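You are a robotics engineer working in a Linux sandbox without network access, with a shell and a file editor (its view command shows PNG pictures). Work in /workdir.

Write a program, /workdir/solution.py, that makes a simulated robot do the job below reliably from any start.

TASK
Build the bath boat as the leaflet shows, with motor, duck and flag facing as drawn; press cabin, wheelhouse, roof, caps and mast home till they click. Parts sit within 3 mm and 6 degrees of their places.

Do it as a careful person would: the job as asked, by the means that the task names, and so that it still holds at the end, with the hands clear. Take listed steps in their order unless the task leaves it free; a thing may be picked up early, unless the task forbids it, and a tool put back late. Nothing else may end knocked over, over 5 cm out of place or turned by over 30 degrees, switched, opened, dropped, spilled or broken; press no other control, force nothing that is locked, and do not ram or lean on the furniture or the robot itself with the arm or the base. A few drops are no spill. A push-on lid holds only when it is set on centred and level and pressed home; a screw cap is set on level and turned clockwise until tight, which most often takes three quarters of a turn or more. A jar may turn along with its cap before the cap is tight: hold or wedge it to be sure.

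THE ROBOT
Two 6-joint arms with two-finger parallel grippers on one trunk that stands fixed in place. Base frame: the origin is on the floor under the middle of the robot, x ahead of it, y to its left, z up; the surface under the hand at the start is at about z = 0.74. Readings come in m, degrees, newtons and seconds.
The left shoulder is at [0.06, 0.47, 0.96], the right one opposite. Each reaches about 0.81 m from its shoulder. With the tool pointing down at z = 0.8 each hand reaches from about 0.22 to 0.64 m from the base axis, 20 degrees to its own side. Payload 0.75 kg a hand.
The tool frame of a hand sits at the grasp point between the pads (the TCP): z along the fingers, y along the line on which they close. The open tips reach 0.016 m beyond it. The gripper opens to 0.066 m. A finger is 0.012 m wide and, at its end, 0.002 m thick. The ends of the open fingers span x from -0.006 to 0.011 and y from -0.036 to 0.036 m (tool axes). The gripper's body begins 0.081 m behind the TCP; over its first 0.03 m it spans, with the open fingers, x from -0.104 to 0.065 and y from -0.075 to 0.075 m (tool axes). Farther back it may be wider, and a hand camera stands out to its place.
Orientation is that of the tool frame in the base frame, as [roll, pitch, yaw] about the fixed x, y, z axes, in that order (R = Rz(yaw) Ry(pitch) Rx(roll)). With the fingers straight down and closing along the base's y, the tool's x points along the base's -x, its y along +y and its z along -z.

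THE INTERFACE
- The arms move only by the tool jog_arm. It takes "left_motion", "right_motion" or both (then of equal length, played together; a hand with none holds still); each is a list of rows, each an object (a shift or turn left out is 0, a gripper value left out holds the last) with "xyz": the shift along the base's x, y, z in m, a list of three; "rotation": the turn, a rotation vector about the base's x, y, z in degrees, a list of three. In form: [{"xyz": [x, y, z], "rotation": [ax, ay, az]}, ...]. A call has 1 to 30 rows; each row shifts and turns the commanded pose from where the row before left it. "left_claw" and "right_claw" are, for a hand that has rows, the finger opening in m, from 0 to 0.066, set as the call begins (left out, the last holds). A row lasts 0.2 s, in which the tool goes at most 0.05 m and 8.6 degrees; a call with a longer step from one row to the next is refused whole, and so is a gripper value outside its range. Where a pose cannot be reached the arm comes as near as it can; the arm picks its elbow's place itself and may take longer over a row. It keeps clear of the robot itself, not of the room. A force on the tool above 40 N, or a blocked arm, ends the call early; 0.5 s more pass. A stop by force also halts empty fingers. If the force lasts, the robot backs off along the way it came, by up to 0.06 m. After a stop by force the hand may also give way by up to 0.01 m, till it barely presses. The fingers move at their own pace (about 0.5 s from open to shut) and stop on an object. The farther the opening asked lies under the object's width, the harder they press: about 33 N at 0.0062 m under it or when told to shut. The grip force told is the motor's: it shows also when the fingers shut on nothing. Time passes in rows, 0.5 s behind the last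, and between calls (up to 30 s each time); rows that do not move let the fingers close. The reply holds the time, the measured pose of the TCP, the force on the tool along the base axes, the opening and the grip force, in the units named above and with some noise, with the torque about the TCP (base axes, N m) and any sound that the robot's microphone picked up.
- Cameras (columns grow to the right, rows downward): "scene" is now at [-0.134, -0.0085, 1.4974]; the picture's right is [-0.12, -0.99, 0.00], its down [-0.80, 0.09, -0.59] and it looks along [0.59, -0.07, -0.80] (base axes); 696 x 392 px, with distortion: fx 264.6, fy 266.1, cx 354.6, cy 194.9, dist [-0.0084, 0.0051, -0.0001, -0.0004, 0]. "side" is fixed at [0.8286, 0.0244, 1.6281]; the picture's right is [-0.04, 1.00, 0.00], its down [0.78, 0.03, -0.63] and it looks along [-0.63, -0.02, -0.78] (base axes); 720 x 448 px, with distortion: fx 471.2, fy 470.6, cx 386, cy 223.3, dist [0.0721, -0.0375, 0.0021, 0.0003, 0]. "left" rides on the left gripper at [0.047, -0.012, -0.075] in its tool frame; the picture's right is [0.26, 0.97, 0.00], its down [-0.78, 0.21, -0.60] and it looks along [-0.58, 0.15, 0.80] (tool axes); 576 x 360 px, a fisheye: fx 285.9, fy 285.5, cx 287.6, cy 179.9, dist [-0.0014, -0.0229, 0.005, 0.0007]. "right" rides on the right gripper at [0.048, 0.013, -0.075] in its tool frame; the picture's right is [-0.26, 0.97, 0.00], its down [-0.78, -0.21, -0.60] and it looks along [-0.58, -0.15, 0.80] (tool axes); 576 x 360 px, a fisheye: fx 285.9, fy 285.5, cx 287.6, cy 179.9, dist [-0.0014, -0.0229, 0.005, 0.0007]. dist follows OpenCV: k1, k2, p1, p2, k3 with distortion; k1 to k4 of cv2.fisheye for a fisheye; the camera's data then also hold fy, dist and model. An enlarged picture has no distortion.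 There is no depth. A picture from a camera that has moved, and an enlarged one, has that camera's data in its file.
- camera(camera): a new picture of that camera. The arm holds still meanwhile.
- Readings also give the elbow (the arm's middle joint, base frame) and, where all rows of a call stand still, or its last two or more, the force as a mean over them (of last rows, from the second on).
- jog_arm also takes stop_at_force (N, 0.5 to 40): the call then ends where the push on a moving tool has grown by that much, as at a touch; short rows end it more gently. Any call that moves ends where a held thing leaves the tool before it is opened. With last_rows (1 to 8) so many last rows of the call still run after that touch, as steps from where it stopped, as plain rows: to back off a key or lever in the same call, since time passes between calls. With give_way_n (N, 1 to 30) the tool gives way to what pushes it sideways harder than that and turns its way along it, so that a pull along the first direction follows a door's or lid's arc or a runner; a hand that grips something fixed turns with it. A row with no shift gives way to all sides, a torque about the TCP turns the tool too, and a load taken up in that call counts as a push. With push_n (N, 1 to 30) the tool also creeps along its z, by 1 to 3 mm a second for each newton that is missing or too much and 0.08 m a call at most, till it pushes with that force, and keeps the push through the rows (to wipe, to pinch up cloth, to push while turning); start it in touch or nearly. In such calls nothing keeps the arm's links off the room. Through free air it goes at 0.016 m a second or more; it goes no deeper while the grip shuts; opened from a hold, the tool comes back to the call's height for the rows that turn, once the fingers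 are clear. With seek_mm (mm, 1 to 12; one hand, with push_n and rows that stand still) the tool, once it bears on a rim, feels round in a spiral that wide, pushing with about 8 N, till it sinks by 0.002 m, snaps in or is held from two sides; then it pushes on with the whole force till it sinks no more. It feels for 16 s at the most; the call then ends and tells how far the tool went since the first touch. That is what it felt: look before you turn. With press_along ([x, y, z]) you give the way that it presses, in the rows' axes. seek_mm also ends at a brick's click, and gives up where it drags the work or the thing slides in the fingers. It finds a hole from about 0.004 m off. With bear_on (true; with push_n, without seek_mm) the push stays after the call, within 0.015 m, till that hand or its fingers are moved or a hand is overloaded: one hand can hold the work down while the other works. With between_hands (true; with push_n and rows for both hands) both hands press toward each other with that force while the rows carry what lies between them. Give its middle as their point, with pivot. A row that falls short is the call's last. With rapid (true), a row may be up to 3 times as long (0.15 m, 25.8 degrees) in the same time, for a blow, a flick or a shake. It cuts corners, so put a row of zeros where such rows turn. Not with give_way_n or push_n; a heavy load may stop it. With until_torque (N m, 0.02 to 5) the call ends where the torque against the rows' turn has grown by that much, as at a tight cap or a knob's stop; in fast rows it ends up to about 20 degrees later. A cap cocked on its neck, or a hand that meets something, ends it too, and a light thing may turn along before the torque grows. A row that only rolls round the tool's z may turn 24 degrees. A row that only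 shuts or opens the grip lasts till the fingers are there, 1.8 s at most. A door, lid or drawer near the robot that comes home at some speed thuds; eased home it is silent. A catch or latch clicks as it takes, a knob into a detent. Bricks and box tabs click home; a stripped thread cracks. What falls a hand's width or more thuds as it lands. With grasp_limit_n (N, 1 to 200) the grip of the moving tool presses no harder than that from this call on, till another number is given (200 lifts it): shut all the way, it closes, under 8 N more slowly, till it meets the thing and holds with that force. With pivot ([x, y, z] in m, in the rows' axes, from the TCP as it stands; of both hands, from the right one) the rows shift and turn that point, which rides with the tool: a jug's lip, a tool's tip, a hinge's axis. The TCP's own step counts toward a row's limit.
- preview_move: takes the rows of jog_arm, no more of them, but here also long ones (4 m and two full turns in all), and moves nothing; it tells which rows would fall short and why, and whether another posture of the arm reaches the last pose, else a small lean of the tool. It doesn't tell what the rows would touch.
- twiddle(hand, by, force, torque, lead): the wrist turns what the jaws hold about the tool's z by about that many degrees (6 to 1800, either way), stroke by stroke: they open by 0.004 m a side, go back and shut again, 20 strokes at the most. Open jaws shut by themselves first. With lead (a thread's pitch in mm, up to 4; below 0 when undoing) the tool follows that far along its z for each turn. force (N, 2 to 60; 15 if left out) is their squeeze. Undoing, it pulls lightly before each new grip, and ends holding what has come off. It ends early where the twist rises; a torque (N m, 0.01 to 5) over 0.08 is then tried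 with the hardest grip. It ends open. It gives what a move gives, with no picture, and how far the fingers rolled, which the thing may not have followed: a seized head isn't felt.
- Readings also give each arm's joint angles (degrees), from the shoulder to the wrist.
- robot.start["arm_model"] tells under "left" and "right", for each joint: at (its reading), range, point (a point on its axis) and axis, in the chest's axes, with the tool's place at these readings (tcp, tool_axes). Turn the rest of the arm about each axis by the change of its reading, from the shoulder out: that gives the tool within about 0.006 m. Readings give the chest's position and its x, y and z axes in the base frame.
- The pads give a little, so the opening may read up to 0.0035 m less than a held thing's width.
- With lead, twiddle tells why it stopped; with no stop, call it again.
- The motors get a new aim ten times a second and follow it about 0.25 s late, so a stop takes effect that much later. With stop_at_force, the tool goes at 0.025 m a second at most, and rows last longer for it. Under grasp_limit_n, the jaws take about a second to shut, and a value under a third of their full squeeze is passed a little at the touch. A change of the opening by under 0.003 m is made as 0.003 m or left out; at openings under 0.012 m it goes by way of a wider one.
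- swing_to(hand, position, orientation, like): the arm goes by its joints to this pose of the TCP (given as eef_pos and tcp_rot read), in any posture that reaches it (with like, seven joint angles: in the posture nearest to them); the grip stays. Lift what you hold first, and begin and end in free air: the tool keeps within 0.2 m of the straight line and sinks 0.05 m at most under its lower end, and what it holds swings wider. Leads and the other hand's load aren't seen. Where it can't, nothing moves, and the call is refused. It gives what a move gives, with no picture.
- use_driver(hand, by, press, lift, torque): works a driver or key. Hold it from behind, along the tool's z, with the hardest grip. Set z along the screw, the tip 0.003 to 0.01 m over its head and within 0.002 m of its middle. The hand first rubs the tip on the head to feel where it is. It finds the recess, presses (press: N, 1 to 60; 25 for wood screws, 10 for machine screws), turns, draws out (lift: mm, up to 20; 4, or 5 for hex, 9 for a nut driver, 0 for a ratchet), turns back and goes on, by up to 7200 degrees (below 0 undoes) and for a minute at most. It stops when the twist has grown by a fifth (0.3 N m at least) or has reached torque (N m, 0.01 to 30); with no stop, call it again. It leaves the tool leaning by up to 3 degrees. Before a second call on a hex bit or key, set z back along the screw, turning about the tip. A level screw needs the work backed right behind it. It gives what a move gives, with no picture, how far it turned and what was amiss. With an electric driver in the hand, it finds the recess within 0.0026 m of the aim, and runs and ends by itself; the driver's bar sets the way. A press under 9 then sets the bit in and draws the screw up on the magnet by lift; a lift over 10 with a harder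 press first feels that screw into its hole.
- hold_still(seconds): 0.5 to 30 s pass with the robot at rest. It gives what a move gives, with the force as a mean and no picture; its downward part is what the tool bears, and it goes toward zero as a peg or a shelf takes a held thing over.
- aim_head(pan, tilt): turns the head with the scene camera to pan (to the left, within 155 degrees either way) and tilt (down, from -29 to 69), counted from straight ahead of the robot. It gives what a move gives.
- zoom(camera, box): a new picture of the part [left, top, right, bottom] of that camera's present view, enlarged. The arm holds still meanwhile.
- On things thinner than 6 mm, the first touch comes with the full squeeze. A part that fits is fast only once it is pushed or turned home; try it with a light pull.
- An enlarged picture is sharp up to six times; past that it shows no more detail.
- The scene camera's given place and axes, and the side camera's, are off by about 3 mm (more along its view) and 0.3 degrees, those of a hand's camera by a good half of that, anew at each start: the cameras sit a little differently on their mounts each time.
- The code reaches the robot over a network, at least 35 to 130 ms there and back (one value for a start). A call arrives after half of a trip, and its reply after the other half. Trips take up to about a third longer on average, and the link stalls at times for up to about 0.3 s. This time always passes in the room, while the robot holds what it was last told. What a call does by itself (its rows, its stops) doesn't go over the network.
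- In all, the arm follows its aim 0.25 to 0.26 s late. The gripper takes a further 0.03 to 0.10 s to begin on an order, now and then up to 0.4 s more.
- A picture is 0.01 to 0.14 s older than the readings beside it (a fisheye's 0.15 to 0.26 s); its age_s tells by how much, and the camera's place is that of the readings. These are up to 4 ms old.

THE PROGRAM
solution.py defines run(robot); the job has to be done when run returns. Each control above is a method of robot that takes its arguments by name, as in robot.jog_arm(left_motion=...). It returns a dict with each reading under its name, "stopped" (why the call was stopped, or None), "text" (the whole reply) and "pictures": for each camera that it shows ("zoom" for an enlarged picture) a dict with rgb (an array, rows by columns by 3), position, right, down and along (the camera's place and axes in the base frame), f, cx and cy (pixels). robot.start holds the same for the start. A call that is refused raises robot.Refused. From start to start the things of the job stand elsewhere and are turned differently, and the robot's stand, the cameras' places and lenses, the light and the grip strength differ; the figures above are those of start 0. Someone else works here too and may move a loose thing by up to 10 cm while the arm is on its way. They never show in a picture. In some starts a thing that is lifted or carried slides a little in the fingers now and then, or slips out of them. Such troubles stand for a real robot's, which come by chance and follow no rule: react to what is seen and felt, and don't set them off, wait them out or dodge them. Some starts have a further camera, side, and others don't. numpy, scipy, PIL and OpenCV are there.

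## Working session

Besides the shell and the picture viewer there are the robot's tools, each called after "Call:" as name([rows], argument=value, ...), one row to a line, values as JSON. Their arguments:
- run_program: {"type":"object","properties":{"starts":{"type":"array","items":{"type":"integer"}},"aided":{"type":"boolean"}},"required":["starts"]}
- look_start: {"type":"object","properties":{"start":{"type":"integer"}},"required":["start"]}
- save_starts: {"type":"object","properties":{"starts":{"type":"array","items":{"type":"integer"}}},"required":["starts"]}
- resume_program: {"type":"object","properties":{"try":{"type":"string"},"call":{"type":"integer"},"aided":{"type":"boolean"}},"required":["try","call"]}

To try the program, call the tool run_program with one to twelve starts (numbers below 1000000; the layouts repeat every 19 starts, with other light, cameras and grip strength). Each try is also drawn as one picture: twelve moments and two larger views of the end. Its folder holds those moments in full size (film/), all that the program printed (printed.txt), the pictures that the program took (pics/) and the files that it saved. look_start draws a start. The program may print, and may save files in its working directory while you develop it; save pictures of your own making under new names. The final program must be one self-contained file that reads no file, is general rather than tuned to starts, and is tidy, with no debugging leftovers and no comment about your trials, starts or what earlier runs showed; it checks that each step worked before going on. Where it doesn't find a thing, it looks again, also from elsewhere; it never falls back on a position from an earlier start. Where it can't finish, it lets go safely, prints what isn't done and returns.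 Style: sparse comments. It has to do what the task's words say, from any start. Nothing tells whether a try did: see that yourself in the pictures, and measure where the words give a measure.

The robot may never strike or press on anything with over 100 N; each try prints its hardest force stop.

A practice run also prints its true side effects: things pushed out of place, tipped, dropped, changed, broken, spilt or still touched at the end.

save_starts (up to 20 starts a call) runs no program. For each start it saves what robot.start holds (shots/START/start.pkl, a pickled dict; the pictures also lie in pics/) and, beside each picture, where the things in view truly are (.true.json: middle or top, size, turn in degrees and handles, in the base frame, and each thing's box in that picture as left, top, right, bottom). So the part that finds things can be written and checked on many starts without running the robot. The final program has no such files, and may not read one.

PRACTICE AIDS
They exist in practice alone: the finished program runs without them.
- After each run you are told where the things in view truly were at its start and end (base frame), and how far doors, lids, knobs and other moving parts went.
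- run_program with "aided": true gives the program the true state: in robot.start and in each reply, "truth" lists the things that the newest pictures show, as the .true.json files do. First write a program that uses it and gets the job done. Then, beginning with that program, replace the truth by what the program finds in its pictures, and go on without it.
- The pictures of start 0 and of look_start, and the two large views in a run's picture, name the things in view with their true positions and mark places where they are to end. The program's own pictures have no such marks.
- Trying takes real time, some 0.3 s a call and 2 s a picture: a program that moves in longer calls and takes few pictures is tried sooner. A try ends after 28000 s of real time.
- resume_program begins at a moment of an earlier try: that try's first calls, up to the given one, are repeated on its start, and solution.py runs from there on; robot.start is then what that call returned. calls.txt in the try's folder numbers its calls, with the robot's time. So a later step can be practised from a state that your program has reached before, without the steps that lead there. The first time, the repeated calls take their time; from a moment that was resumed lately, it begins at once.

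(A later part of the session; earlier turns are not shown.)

View /tmp/m.png

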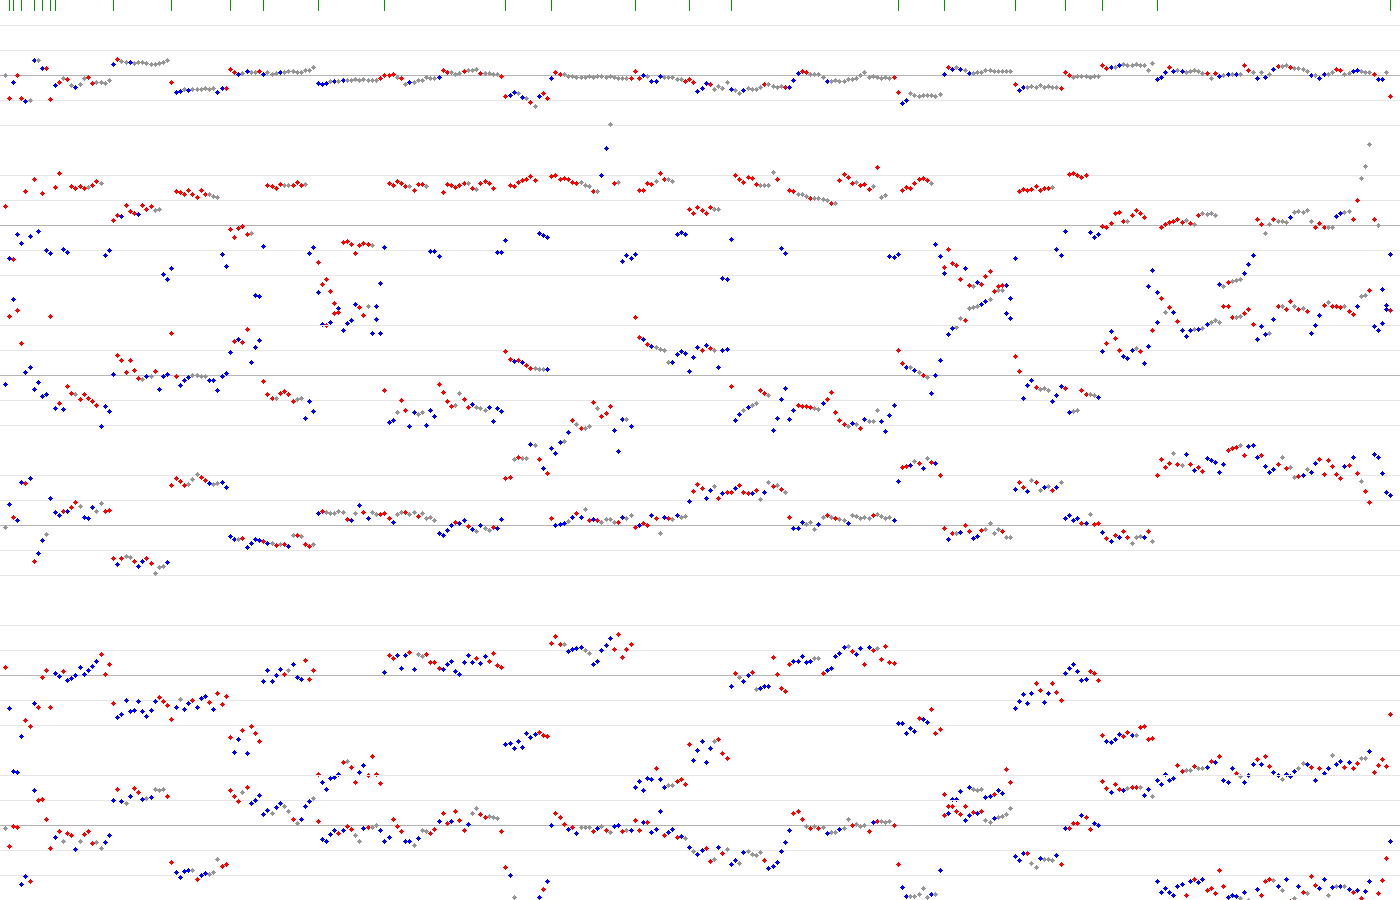

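```bash
cd /workdir && wc -l src/*.py && cat src/n_arm.py
```

```text
   103 src/a_math.py
   109 src/b_shape.py
    59 src/c_colour.py
   270 src/c_parts.py
   204 src/d_view.py
   112 src/e_fit.py
   146 src/f_find.py
    54 src/k_kin.py
   138 src/l_belief.py
   258 src/m_plan.py
   208 src/n_arm.py
   380 src/o_eyes.py
   458 src/p_job.py
  2499 total


# ---------------------------------------------------------------- moving an arm

DOWN = np.diag([-1.0, 1, -1])
WIDE = 0.066
PLAY = np.array([0.11, 1.03, 0.42, 0.12, 0.22, 0.13]) * DEG
STIFFNESS = np.array([120, 240, 240, 80, 80, 30])
STILL = {"xyz": [0, 0, 0]}


class Trouble(Exception):
    pass


class Finger:
    def __init__(self, arm, side):
        self.arm, self.side, self.jacobian = arm, side, arm.tool.jacobian

    @property
    def body(self):
        return FINGERS[self.side], self.arm.tool.T @ pose(self.side * self.arm.width / 2 * EY)


class Arm:
    """Drives one arm by its joints, allowing for their sag and for the play that friction gives them."""

    def __init__(self, robot, belief, name):
        start = robot.start
        self.robot, self.name, self.side = robot, name, 1 if name == "left" else -1
        self.kin = Kinematics(start["arm_model"][name], start["chest position"])
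        self.tool = Tool(belief, self.kin)
        self.fingers = [Finger(self, side) for side in (1, -1)]
        self.housing = housing_points(self.side)
        self.held, self.parked, self.clicked, self.landed = None, False, False, False
        self.read(start)
        self.take_stock()
        self.mount = inv(self.reading) @ camera_pose(start["pictures"][name])
        self.camera = Frame(belief, self.mount, doubts(2.5, 2.5, 0.25, 0.25), self.tool)

    def read(self, reply):
        told = {key.split("_", 1)[1]: value for key, value in reply.items() if key.startswith(self.name + "_")}
        self.reading = pose(told["eef_pos"], Rotation.from_euler("xyz", told["tcp_rot"], degrees=True).as_matrix())
        self.width, self.force = told["width"], np.array(told.get("mean force", told["contact_force"]))
        for sound in re.findall(r"\b(snap|click|pop)\b", reply["text"]):
            self.clicked = sound != "pop"
        self.stopped = reply.get("stopped") or ("out of reach" if "out of reach" in reply["text"] else None)
        self.match(self.reading, np.radians(np.delete(told["joint angles"], 2)) * self.kin.signs)

    def match(self, T, q):
        """Sharpens the rounded joint readings by the tool's read pose."""
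        weights = 1 / np.repeat([0.05 * MM, 0.05 * DEG], 3)
        for _ in range(2):
            J = weights[:, None] * self.kin.jacobian(q)
            q = q + np.linalg.solve(J.T @ J + np.eye(6) / (0.5 * DEG) ** 2, J.T @ (weights * gap(self.kin.forward(q), T)))
        self.tool.read(q)

    def take_stock(self):
        self.command, self.order = self.reading, self.tool.q
        self.sag = np.zeros(6)

    def photo(self):
        picture = self.robot.zoom(camera=self.name, box=[108, 0, 468, 360])["pictures"]["zoom"]
        self.match(camera_pose(picture) @ inv(self.mount), self.tool.q)
        return View(picture, self.camera.T)

    def send(self, orders, **options):
        rows = []
        for order in orders:
            T = self.kin.forward(order)
            step = gap(self.command, T)
            n = int(max(norm(step[:3]) / 0.048, norm(step[3:]) / (8.4 * DEG))) + 1
            rows += [{"xyz": (step[:3] / n).tolist(), "rotation": np.degrees(step[3:] / n).tolist()}] * n
            self.command, self.order = T, order
        rows += [STILL] * (2 if rows else 3)
        for first in range(0, len(rows), 30):
            try:
                self.read(self.robot.jog_arm(**{self.name + "_motion": rows[first:first + 30]}, **options))
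            except self.robot.Refused as refusal:
                self.stopped = str(refusal)
            if self.stopped:
                self.take_stock()
                raise Trouble(self.stopped)

    def grip(self, width):
        self.send([], **{self.name + "_claw": float(np.clip(width, 0, WIDE))})

    @property
    def taken(self):
        """How much of each joint's play is taken up, from -1 to 1."""
        return np.clip((self.order - self.tool.q - self.sag) / PLAY, -1, 1)

    def follow(self, path, pace=0.04, touching=False):
        """Moves through these joint readings, and learns from where it ends unless it has landed on something."""
        path = np.array([self.tool.q, *path])
        poses = [self.kin.forward(q) for q in path]
        steps = np.array([gap(a, b) for a, b in zip(poses, poses[1:])])
        lengths = np.maximum(np.linalg.norm(steps[:, :3], axis=1) / pace,
                             np.linalg.norm(steps[:, 3:], axis=1) / (8 * DEG)) + 1e-9
        rows = np.arange(int(lengths.sum() + 2.6))
        speeds = np.minimum(np.minimum(rows, rows[::-1]) + 0.5, 2.0)
        marks = np.cumsum(speeds) / speeds.sum() * lengths.sum()
        track = np.column_stack([np.interp(marks, np.r_[0, np.cumsum(lengths)], column) for column in path.T])
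        taken, orders = self.taken, []
        for last, q in zip([path[0], *track], track):
            before, taken = taken, np.where(np.abs(q - last) > 1e-8, np.sign(q - last), taken)
            if not orders and np.abs(taken - before).max() > 0.5:
                orders.append(last + self.sag + taken * PLAY)
            orders.append(q + self.sag + taken * PLAY)
        self.parked = False
        self.send(orders)
        self.landed = self.reading[2, 3] > poses[-1][2, 3] + 0.001 and (touching or self.force[2] > 14)
        if not self.landed:
            driven, over = np.ptp(path, axis=0) > 0, self.tool.q - path[-1]
            trust = np.where(driven, 0.85, 0.5 * (over * taken > 0.2 * DEG))
            self.sag = self.sag + trust * (self.order - self.tool.q - self.sag - np.sign(taken) * PLAY)

    def press(self, force):
        """Shifts the command so that the motors bear straight down with so many newtons."""
        T, axes, points = self.kin.chain(self.tool.q)
        torque = np.cross(axes, T[:3, 3] - points)[:, 2] * (self.force[2] - force)
        torque += 0.5 * np.cross(axes, points[4] - points)[:, :2] @ self.force[:2]
        self.send([self.order + share * torque / STIFFNESS for share in (0.4, 0.75, 1)])

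    def shake(self, point, radius):
        """Circles a point of the tool with the waist and the wrist, while shoulder and elbow keep pushing."""
        light = np.array([0.7, 0, 0, 1, 1, 0])
        J = self.miss(self.tool.T, point, self.tool.q)[1][:3] * light
        ways = light[:, None] * np.linalg.pinv(J, 0.15)[:, :2]
        turns = np.arange(17) * math.pi / 4
        swings = radius * (np.minimum(np.minimum(turns, turns[::-1]) / 2, 1) * [np.cos(turns), np.sin(turns)]).T @ ways.T
        centre = np.where(light > 0, self.tool.q + self.sag, self.order)
        self.send([*(centre + swings[1:] + np.sign(np.diff(swings, axis=0)) * PLAY), centre])

    def miss(self, goal, point, q):
        """How far a point of the tool is from where it should be, and how the joints change that."""
        T = self.tool.at(q)
        here = apply(T, point)
        J = lever(here - T[:3, 3]) @ block_diag(*[self.tool.parent.T[:3, :3]] * 2) @ self.kin.jacobian(q + self.tool.offsets)
        return np.r_[apply(goal, point) - here, gap(T, goal)[3:]], J

    def steer(self, goal, point=np.zeros(3), pace=0.008, touching=False, slack=(0.35, 0.7, 0.7)):
        """A short move toward a true pose; joints that would have to turn back for little gain stay still."""
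        weights = 1 / np.array([slack[0] * MM] * 2 + [slack[1] * MM] + [slack[2] * DEG] * 3)
        q = want = self.tool.q
        for _ in range(5):
            error, J = self.miss(goal, point, want)
            J = weights[:, None] * J
            want = want + np.linalg.solve(J.T @ J + np.eye(6) / (6 * DEG) ** 2, J.T @ (weights * error))
        options, taken = [], self.taken
        for used in map(np.array, itertools.product((True, False), repeat=6)):
            A, change = J[:, used], np.zeros(6)
            change[used] = (want - q)[used] + np.linalg.solve(
                A.T @ A + np.eye(used.sum()) / DEG ** 2, A.T @ J[:, ~used] @ (want - q)[~used])
            unsure = (0.015 * DEG + 0.15 * PLAY * np.abs(np.sign(change) - taken)) * used
            options.append((norm(J @ (q + change - want)) ** 2 + norm(J * unsure) ** 2, change))
        change = min(options, key=lambda option: option[0])[1]
        if change.any():
            self.follow([q + change], pace, touching)
        return change.any()

    def reach(self, goal, point=np.zeros(3), slack=(0.35, 1.5, 0.7), tries=4):
        for _ in range(tries):
            error = self.miss(goal, point, self.tool.q)[0]
            if (norm(error[:2]) < 1.3 * slack[0] * MM and abs(error[2]) < 1.3 * slack[1] * MM
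                    and norm(error[3:]) < 1.5 * slack[2] * DEG) or not self.steer(goal, point, slack=slack) or self.landed:
                break

    def outward(self, T):
        return unit((T[:3, 3] - self.kin.shoulder) * [1, 1, 0])

    def points(self, width=None):
        half = (self.width if width is None else width) / 2
        P = [P + out * half for P, out in (TIPS, SHANKS)] + [self.housing]
        return np.vstack(P + ([apply(self.held.local, surface(self.held.shape, 6))] if self.held else []))

    def column(self, T, height, pull, near):
        """Joint readings from a pose straight up to a height, drawn in by pull or as the reach demands."""
        path = []
        rise = max(0.0, height - T[2, 3])
        for up in np.linspace(0, rise, int(rise / 0.02) + 2):
            arm = T[:3, 3] + up * EZ - self.kin.hand * T[:3, 2] - self.kin.shoulder
            limit = max(0.97 * (self.kin.upper + self.kin.fore), norm(arm - up * EZ))
            inward = max(norm(arm[:2]) - math.sqrt(limit ** 2 - arm[2] ** 2), min(pull, max(0, up - 0.03)))
            goal = inv(self.tool.parent.T) @ shifted(T, up * EZ - inward * unit(arm * [1, 1, 0]))
            near = self.kin.nearest(goal, near + self.tool.offsets) - self.tool.offsets
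            path.append(near)
        return path

    def route(self, goal, relief, margin, descent):
        """Up, across and down to a pose, no higher than the things on the way demand."""
        start, points, routes = self.tool.T, self.points(), []
        lowest = min(max(start[2, 3], goal[2, 3] + descent), min(start[2, 3], goal[2, 3]) + 0.1)
        for height, pull in itertools.product(lowest + np.arange(0, 0.25, 0.02), (0, 0.06)):
            up = self.column(start, height, pull, self.tool.q)
            down = self.column(goal, height, pull, self.tool.joints_for(goal))[::-1]
            across = np.linspace(up[-1], down[0], int(np.abs(down[0] - up[-1]) @ [30, 30, 20, 10, 10, 5]) + 2)
            P = placed(np.array([self.tool.at(q) for q in across]), points)
            fair, tight = (c.min() for c in relief.clearance(P, 15 + margin, 7))
            routes.append((min(tight, 0.02) - 0.001 * len(routes) ** 0.5, [up, across, down]))
            if fair > (14 + margin) * MM:
                return routes[-1][1]
        return max(routes, key=lambda route: route[0])[1]

    def fly(self, goal, relief, margin, descent=0.0):
        for leg in self.route(goal, relief, margin, descent):
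            if np.abs(leg[-1] - leg[0]).max() > 0.3 * DEG:
                self.follow(leg[1:])
```

```bash
cd /workdir && cat src/p_job.py
```

```text
# ---------------------------------------------------------------- building

SLANT = 0.2
PECKS = [np.zeros(3)] * 2 + [r * MM * rz(a * DEG)[:, 0] for r, turn in ((0.9, 0), (1.7, 45)) for a in np.add((0, 180, 90, 270), turn)]


class Placing:
    """A held part on its way to a pose on the table or, riding with the mate, to a seat."""

    def __init__(self, part, move, seat=None, mate=None):
        self.part, self.move, self.arm, self.seat, self.mate = part, move, move.arm, seat, mate
        self.entry, self.clear = (seat.entry, seat.clear) if seat else (0.0, 0.0)
        self.local = inv(mate.T) @ move.goal if mate else move.goal
        shape, up = part.shape, self.local[2, :3]
        self.lead = shape.middle + up * ((shape.convex - shape.middle) @ up).min() * (part.kind is not WHEEL)
        self.aside = np.zeros(3)

    @property
    def goal(self):
        return self.mate.T @ self.local if self.mate else self.local

    @property
    def offset(self):
        return apply(self.part.T, self.lead) - apply(self.goal, self.lead)

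    @property
    def height(self):
        return self.offset[2]

    @property
    def tilt(self):
        return angle(self.part.T[2, :3], self.goal[2, :3])

    @property
    def point(self):
        return apply(self.part.local, self.lead)

    def aim(self, height):
        """The way down slants inward while there is room, so that shoulder and elbow never have to turn back."""
        slant = SLANT * np.clip(height - self.clear - 0.002, 0, 0.03) * self.arm.outward(self.goal)
        return shifted(self.goal, self.aside + slant + height * EZ) @ inv(self.part.local), self.point


class Builder(Bench):
    def __init__(self, robot):
        super().__init__(robot)
        self.hold, self.shunned = None, []

    def mate(self, seat):
        return next(t for t in self.things if t.kind is seat.mate)

    def misfit(self, part, seat):
        """Shift and turn from the nearest right place to a part, in the mate's axes."""
        goal = min((seat.local @ fit for fit in part.kind.fits), key=lambda T: norm(gap(T, inv(self.mate(seat).T) @ part.T)[3:]))
        here = inv(self.mate(seat).T) @ part.T
        turn = gap(goal, here)[3:]
        if len(part.kind.fits) >= 24:
            turn = rotvec(align(goal[:3, 2], here[:3, 2]))
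        return np.r_[middle(part.shape, here) - middle(part.shape, goal), turn]

    def stops(self, part, seat, relief, all_ways):
        kind, now = part.kind, levelled(part.kind, -part.T[2, :3])
        downs = [] if kind is MAST else [kind.rests[0]]
        if abs(now[2]) < 0.5:
            downs.append(now)
        if all_ways:
            downs += [levelled(kind, down) for down in kind.rests[1:]]
        spots = free_spots(self.arms, relief, self.inside, min(kind.shape.radius, 0.05), 2 if all_ways else 4)
        stops = [resting(kind.shape, down, a * DEG, spot) for spot in spots for a in range(0, 360, 30) for down in downs]
        if kind is MAST:
            stops += [self.mate(seat).T @ seat.local @ pose(R=rz(a * DEG)) for a in range(15, 360, 15)]
        return stops

    def next_move(self, part, seat):
        relief = self.relief(part)
        goals = [self.mate(seat).T @ seat.local @ fit for fit in part.kind.fits]
        best = None
        for effort in range(1 if self.sits(part, seat) else 3):
            stops = self.stops(part, seat, relief, effort == 2) if effort else ()
            best = plan(self.arms, part.kind, part.T, goals, relief, stops, seat.entry, True, 0.0, self.hold, self.shunned)
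            if best and (effort or best.cost < EXTRA_MOVE + 0.5):
                break
        return best

    def way_in(self, part, move, relief):
        """The direction from which the open fingers can reach a grasp."""
        T = part.T @ move.grasp
        ways = [unit(EZ - T[:3, 1] * T[2, 1]), -T[:3, 2]]
        play = (move.opening - move.width) / 2

        def bumps(way):
            poses = np.array([shifted(T, way * d) for d in (0.006, 0.014, 0.024, 0.036)])
            room = room_cost(relief, move.arm.side, poses, np.full(4, move.width), np.full(4, play))
            return np.isinf(room).sum() + sum(not Grasps.clear(part.kind, inv(part.T) @ P, move.width, play) for P in poses)

        return min(ways, key=bumps)

    def over(self, arm, T, relief, width, least):
        """The pose raised until the hand, opened so wide, is clear of all things."""
        clearance = relief.clearance(placed(T[None], arm.points(width)), 8)[0][0]
        return shifted(T, EZ * max(least, 0.012 - clearance))

    def check(self, arm, thing):
        """Looks at a thing; one that was never recognised from close by is searched for once more."""
        seen = thing in self.look(arm, thing)
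        if not (seen or thing.sure or thing.parent or thing.wrong):
            self.lose(thing)
        if not thing.known:
            raise Trouble(f"the {thing.name} is not where it was")

    def pick(self, part, move):
        """Takes hold of a part, unless it turns out to lie otherwise than planned for."""
        arm, planned = move.arm, part.T
        way = self.way_in(part, move, self.relief(part))

        def grasp(back):
            return shifted(part.T @ move.grasp, way * back + 0.5 * SLANT * back * arm.outward(part.T))

        def as_planned():
            self.check(arm, part)
            return norm(middle(part.shape, planned) - part.middle) < 0.005 and norm(gap(planned, part.T)[3:]) < 8 * DEG

        self.fly(arm, self.over(arm, grasp(0.035), self.relief(), WIDE, 0.005), 0.015)
        if arm.width < WIDE - 0.002:
            arm.grip(WIDE)
        if not part.parent and part is not self.hull:
            part.loosen(doubts(1, 2, 3, 3))
            part.rested = False
        if not as_planned():
            return False
        planned = part.T
        arm.steer(grasp(0.032), move.pinch)
        arm.grip(move.opening)
        arm.steer(grasp(0.022), move.pinch)
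        if not as_planned():
            return False
        arm.reach(grasp(0.014), move.pinch, (0.6, 2, 1.2), 3)
        arm.steer(grasp(0.005), move.pinch, 0.005)
        arm.steer(grasp(0.0), move.pinch, 0.003, slack=(0.5, 0.35, 1.2))
        if not arm.landed:
            arm.reach(grasp(0.0), move.pinch, (0.8, 0.6, 1.5), 2)
        if arm.miss(grasp(0.0), move.pinch, arm.tool.q)[0][2] > -0.0035:
            arm.grip(0)
        if not -0.0045 < arm.width - move.width < 0.002:
            self.shunned.append(move)
            arm.grip(move.opening)
            arm.steer(shifted(arm.tool.T, way * 0.035))
            part.loosen(doubts(3, 1, 5, 10))
            self.uneasy = True
            raise Trouble(f"the fingers missed the {part.name}")
        self.grasped(part, move)
        return True

    def grasped(self, part, move):
        """Takes in that the closed fingers have centred the part and squared it up."""
        arm = move.arm
        part.hand_over(arm.tool)
        part.loosen(np.diag(np.square([0.6 * MM, 2 * MM, 0.6 * MM, 4 * DEG, 2 * DEG, 4 * DEG])))
        centre, axis = apply(move.grasp, move.pinch), move.grasp[:3, 1]
        if part.kind.rolls and abs(axis[2]) < 0.5:
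            axis = unit(part.local[1, :3] * [1, 1, 0])
            centre = centre * [0, 0, 1]
        H = np.zeros((3, len(self.belief.P)))
        H[:, part.slot] = np.vstack([lever(apply(part.local, centre) - apply(part.local, part.pivot))[1], np.eye(6)[[3, 5]]])
        turn = rotvec(align(part.local[:3, :3] @ axis, EY))
        self.belief.observe(H, np.r_[-apply(part.local, centre)[1], turn[[0, 2]]], [0.3 * MM, DEG, DEG])
        arm.held, self.hold = part, move
        part.rested = part.built = part.doubted = False

    def lift(self, arm, height):
        start = arm.tool.T
        for up in np.linspace(0.006, height, math.ceil(height / 0.025) + 1):
            arm.steer(shifted(start, up * EZ), pace=0.004 if up < 0.01 else 0.008, slack=(0.5, 1.5, 1.5))

    def inspect(self, arm, part, mate=None):
        """Looks at a part and at all that bears its mate."""
        bearers = [t for t in self.things if mate and (t is mate or (t.kind in (HULL, DECK) and mate.rides_on(t)))]
        self.look(arm, part, *bearers)
        if mate and not self.hull.known:
            raise Trouble("the boat has moved")

    def watch(self, placing):
        part, move = placing.part, placing.move
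        part.loosen(doubts(0.4, 0.4, 1, 1))
        self.inspect(move.arm, part, placing.mate)
        slid = gap(move.grasp, inv(part.local))
        if norm(apply(part.local @ move.grasp, move.pinch) - move.pinch) > 0.005 or norm(slid[3:]) > 10 * DEG:
            raise Trouble(f"the {part.name} has slid in the fingers")
        if part.doubted and placing.seat and len(self.shunned) < 3:
            self.shunned.append(move)
            raise Trouble(f"the {part.name} hangs askew in the fingers")

    def approach(self, placing):
        arm, entry = placing.arm, placing.entry
        self.fly(arm, placing.aim(entry + 0.03)[0], 0.015)
        for stages in ((), (0.021, 0.014), (0.009, 0.005)) if placing.seat else ((), (0.02, 0.012)):
            for above in stages:
                arm.steer(*placing.aim(entry + above))
            self.watch(placing)
            if norm(placing.goal[:3, 3] - placing.move.goal[:3, 3]) > 0.012:
                raise Trouble("the boat has shifted")

    def set_down(self, part, move):
        placing = Placing(part, move)
        self.approach(placing)
        self.lower(placing, 0.0008)
        self.release(placing)

    def insert(self, part, move, seat):
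        """Brings the held part into its seat and, unless it is to be taken out again, pushes it home."""
        arm, placing = move.arm, Placing(part, move, seat, self.mate(seat))
        arm.clicked, clicks = False, seat.clicks and move.final
        if norm(placing.offset) > 0.005:
            self.approach(placing)
            self.engage(placing)
            self.lower(placing, 0.0008 if move.final else 0.003)
            self.dragged(placing)
        if move.final and (clicks or placing.height > 0.0018) and not arm.clicked:
            part.loosen(doubts(0.5, 0.5, 2, 1))
            self.watch(placing)
            if part.kind is MAST:
                self.face(placing)
            if norm(placing.offset[:2]) < 0.0025 and placing.tilt < 4 * DEG:
                self.push_home(placing, clicks)
            elif clicks or placing.height > 0.005:
                self.withdraw(placing, "is not square in its seat")
        if placing.height > (0.003 if clicks else 0.008 if part.kind is WHEEL else 0.006) and not arm.clicked:
            self.withdraw(placing, "does not go in")
        self.release(placing)
        part.snapped = arm.clicked

    def face(self, placing):
        """Turns a part in its round seat until it points the right way."""
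        for _ in range(3):
            turn = heading(inv(placing.part.T) @ placing.goal)
            if abs(turn) < 2 * DEG:
                return
            placing.arm.steer(placing.part.T @ pose(R=rz(turn)) @ inv(placing.part.local), placing.point, touching=True)
            self.jostled(placing.mate, 1.5)
            self.watch(placing)

    def withdraw(self, placing, why):
        self.shunned.append(placing.move)
        self.lift(placing.arm, max(0.01, placing.entry + 0.015 - placing.height))
        self.hull.loosen(doubts(2, 0, 0, 1))
        raise Trouble(f"the {placing.part.name} {why}")

    def engage(self, placing):
        """Dips the part into its seat; where it lands on the rim, it shakes it, then tries again a little aside."""
        arm, entry, caught = placing.arm, placing.entry, placing.seat.caught

        def engaged():
            return placing.height < caught or arm.clicked

        for placing.aside in PECKS:
            arm.steer(*placing.aim(entry + 0.0025))
            arm.reach(*placing.aim(entry + 0.0015), tries=3)
            arm.steer(*placing.aim(caught - 0.0017), 0.0025, True)
            for radius in (0.0015, 0.003):
                if not engaged():
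                    self.sink(placing, caught - 0.0022)
                if not engaged():
                    arm.shake(placing.point, radius)
            if engaged():
                return
            arm.steer(*placing.aim(entry + 0.012), 0.004)
            arm.steer(*placing.aim(entry + 0.006))
            self.jostled(placing.mate, 0.7)
            placing.part.loosen(doubts(0.3, 0.3, 2, 0.5))
            self.watch(placing)
        self.withdraw(placing, "does not find its seat")

    def sink(self, placing, height):
        placing.arm.steer(*placing.aim(height), 0.004, True, (0.7, 0.4, 0.8))

    def lower(self, placing, enough):
        """Goes down step by step until the part is low enough or sinks no more."""
        arm, stalls = placing.arm, 0
        while placing.height > enough and not (placing.seat and arm.clicked):
            before = placing.height
            self.sink(placing, before - 0.012 if before > 0.016 else 0.003 if before > 0.006 else enough - 0.0008)
            if before - placing.height < 0.001:
                stalls += 1
                if placing.height < 0.003 or stalls == (3 if placing.seat else 2):
                    return
                if placing.seat:
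                    arm.shake(placing.point, 0.002)

    def jostled(self, mate, mm):
        self.hull.loosen(doubts(mm, 0, 0, 0.6 * mm))
        for deck in self.things:
            if deck.kind is DECK and deck.built:
                deck.loosen(doubts(0.5, 0, 0, 1.5 if mate.kind in (DECK, WHEELHOUSE) else 0.7))

    def dragged(self, placing):
        """The boat is light, so it follows a part that is in its seat."""
        offset = placing.offset * [1, 1, 0]
        self.hull.local = shifted(self.hull.local, offset)
        self.jostled(placing.mate, 1 + 0.6 * norm(offset) / MM)
        placing.aside = np.zeros(3)

    def push_home(self, placing, clicks):
        """Pushes harder step by step until the part has clicked or, if it has no click, is down."""
        arm = placing.arm
        for force in (10, 16, 21, 26, 30, 32, 34, 34) if clicks else (8, 12, 16, 20, 24):
            if arm.clicked or (placing.height < 0.001 and not clicks):
                break
            arm.press(force)
        arm.press(3)
        self.dragged(placing)

    def release(self, placing):
        arm, part, move = placing.arm, placing.part, placing.move
        arm.grip(move.opening)
        arm.held = self.hold = None
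        if placing.seat:
            spin = heading(inv(placing.goal) @ part.T) * part.kind.rolls
            rise = max(0.5, 0.7 * placing.height / MM)
            part.reset(placing.goal @ pose(R=rz(spin)), doubts(0.6, rise, 1 + rise, 2.5), placing.mate)
        else:
            part.hand_over(None)
            part.loosen(doubts(1.5, 1 + abs(placing.height) / MM, 5, 3))
            self.rest(part)
        move.grasp = inv(part.T) @ arm.tool.T
        way = self.way_in(part, move, self.relief(part))
        start = arm.tool.T
        arm.steer(shifted(start, way * 0.008), move.pinch, 0.004, slack=(0.5, 1.5, 1.5))
        arm.steer(shifted(start, way * 0.03), move.pinch, slack=(0.5, 1.5, 1.5))
        clear = self.over(arm, arm.tool.T, self.relief(), WIDE, 0.0)
        if clear[2, 3] > arm.tool.T[2, 3] + 0.006:
            arm.steer(clear, pace=0.015, slack=(1, 1.5, 1.5))
        arm.grip(WIDE)
        self.inspect(arm, part, placing.mate)

    def let_go(self):
        """Sets the held part down on a free spot, much as it hangs in the hand."""
        move = copy.copy(self.hold)
        arm, part = move.arm, move.arm.held
        down = -part.T[2, :3]
        if angle(levelled(part.kind, down), down) < 20 * DEG:
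            down = levelled(part.kind, down)
        relief = self.relief()
        spots = free_spots([arm], relief, self.inside, min(part.shape.radius, 0.05))
        goals = np.array([resting(part.shape, down, a * DEG, spot) for spot in spots for a in range(0, 360, 30)] + [part.T])
        hands = goals @ inv(part.local)
        short = np.maximum(0.002 - relief.clearance(placed(hands, arm.points(move.opening)), 3)[0], 0)
        best = (posture_cost(arm.tool, hands) + 400 * short + np.arange(len(goals)) // (len(goals) - 1 or 1) * 99).argmin()
        move.goal, move.grasp = shifted(goals[best], max(0.0, short[best] - 0.002) * EZ), inv(part.local)
        self.set_down(part, move)

    def recover(self):
        """After trouble: a stopped hand goes up a little, and a part that has left the fingers counts as lost."""
        for arm in self.arms:
            with contextlib.suppress(Trouble):
                if arm.stopped and not arm.parked:
                    self.uneasy = True
                    arm.follow([arm.tool.q])
                    self.lift(arm, 0.02)
            if arm.held:
                with contextlib.suppress(Trouble):
                    arm.grip(0)
                if arm.width < max(self.hold.width - 0.006, 0.0012):
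                    self.lose(arm.held)
                    arm.held.placed = False
                    arm.held = self.hold = None

    def berth(self):
        """Brings the hull to where both arms can work on it."""
        for _ in range(6):
            try:
                self.locate(self.hull)
                relief = self.relief(self.hull)
                parts = [(t.kind, t.T if t.placed else self.hull.T) for t in self.things]
                poses, costs, stay = berths(self.arms, self.hull.T, parts, relief, self.inside)
                if stay[0] and not self.hold:
                    return
                move = plan(self.arms, HULL, self.hull.T, poses[~stay], relief, (), 0.0, False, costs[~stay], self.hold, self.shunned)
                if not move:
                    return self.let_go() if self.hold else None
                if self.hold or self.pick(self.hull, move):
                    self.lift(move.arm, 0.02)
                    return self.set_down(self.hull, move)
            except Trouble:
                self.recover()

    def sits(self, part, seat):
        off = self.misfit(part, seat)
        return part.parent is self.mate(seat) and norm(off[:2]) < 0.0025 and abs(off[2]) < 0.003 and norm(off[3:]) < 4.5 * DEG

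    def advance(self, part, seat):
        """One move of a part toward its seat. Tells whether it was the one that should bring it home."""
        self.locate(part, self.hull)
        move = None if self.hold and part.doubted else self.next_move(part, seat)
        if not move and self.hold:
            self.let_go()
            return False
        if not move:
            raise Trouble(f"no way to take the {part.name} to its place")
        if not self.hold:
            seated, only_press = part.parent is not None, move.final and self.sits(part, seat)
            if not self.pick(part, move):
                return False
            if not only_press:
                self.lift(move.arm, seat.entry + 0.012 if seated else 0.02)
        if norm((self.mate(seat).T @ seat.local)[:3, 3] - move.goal[:3, 3]) < 0.04:
            self.insert(part, move, seat)
        else:
            self.set_down(part, move)
        return move.final

    def install(self, seat):
        self.shunned, presses, reason = [], 0, "it does not sit right"
        for _ in range(10):
            part = min((t for t in self.things if t.kind is seat.kind and not t.built),
                       key=lambda t: (not t.parent, not t.known, norm(t.middle - self.hull.middle)))
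            try:
                if self.advance(part, seat) and (part.snapped or self.sits(part, seat)):
                    presses += 1
                    if part.snapped or not seat.clicks or (presses > 1 and self.misfit(part, seat)[2] < 0.0008):
                        part.built = True
                        return
                    reason = "it does not click"
            except Trouble as trouble:
                reason = str(trouble)
                self.recover()
        raise Trouble(f"the {seat.kind.name} is not in place ({reason})")

    def build(self):
        self.survey()
        self.tour()
        self.caution = 0
        self.berth()
        for seat in STEPS:
            self.install(seat)

    def finish(self):
        """Leaves both hands empty and clear."""
        for _ in range(3):
            try:
                if self.hold:
                    self.let_go()
                for arm in self.arms:
                    self.park(arm)
                return
            except Trouble:
                self.recover()


def run(robot):
    builder = Builder(robot)
    try:
        builder.build()
    except Trouble as trouble:
        left = [thing.name for thing in builder.things[1:] if not thing.built]
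        print(f"The boat is not finished: {trouble}. Not fitted: {', '.join(left)}.")
    builder.finish()
```

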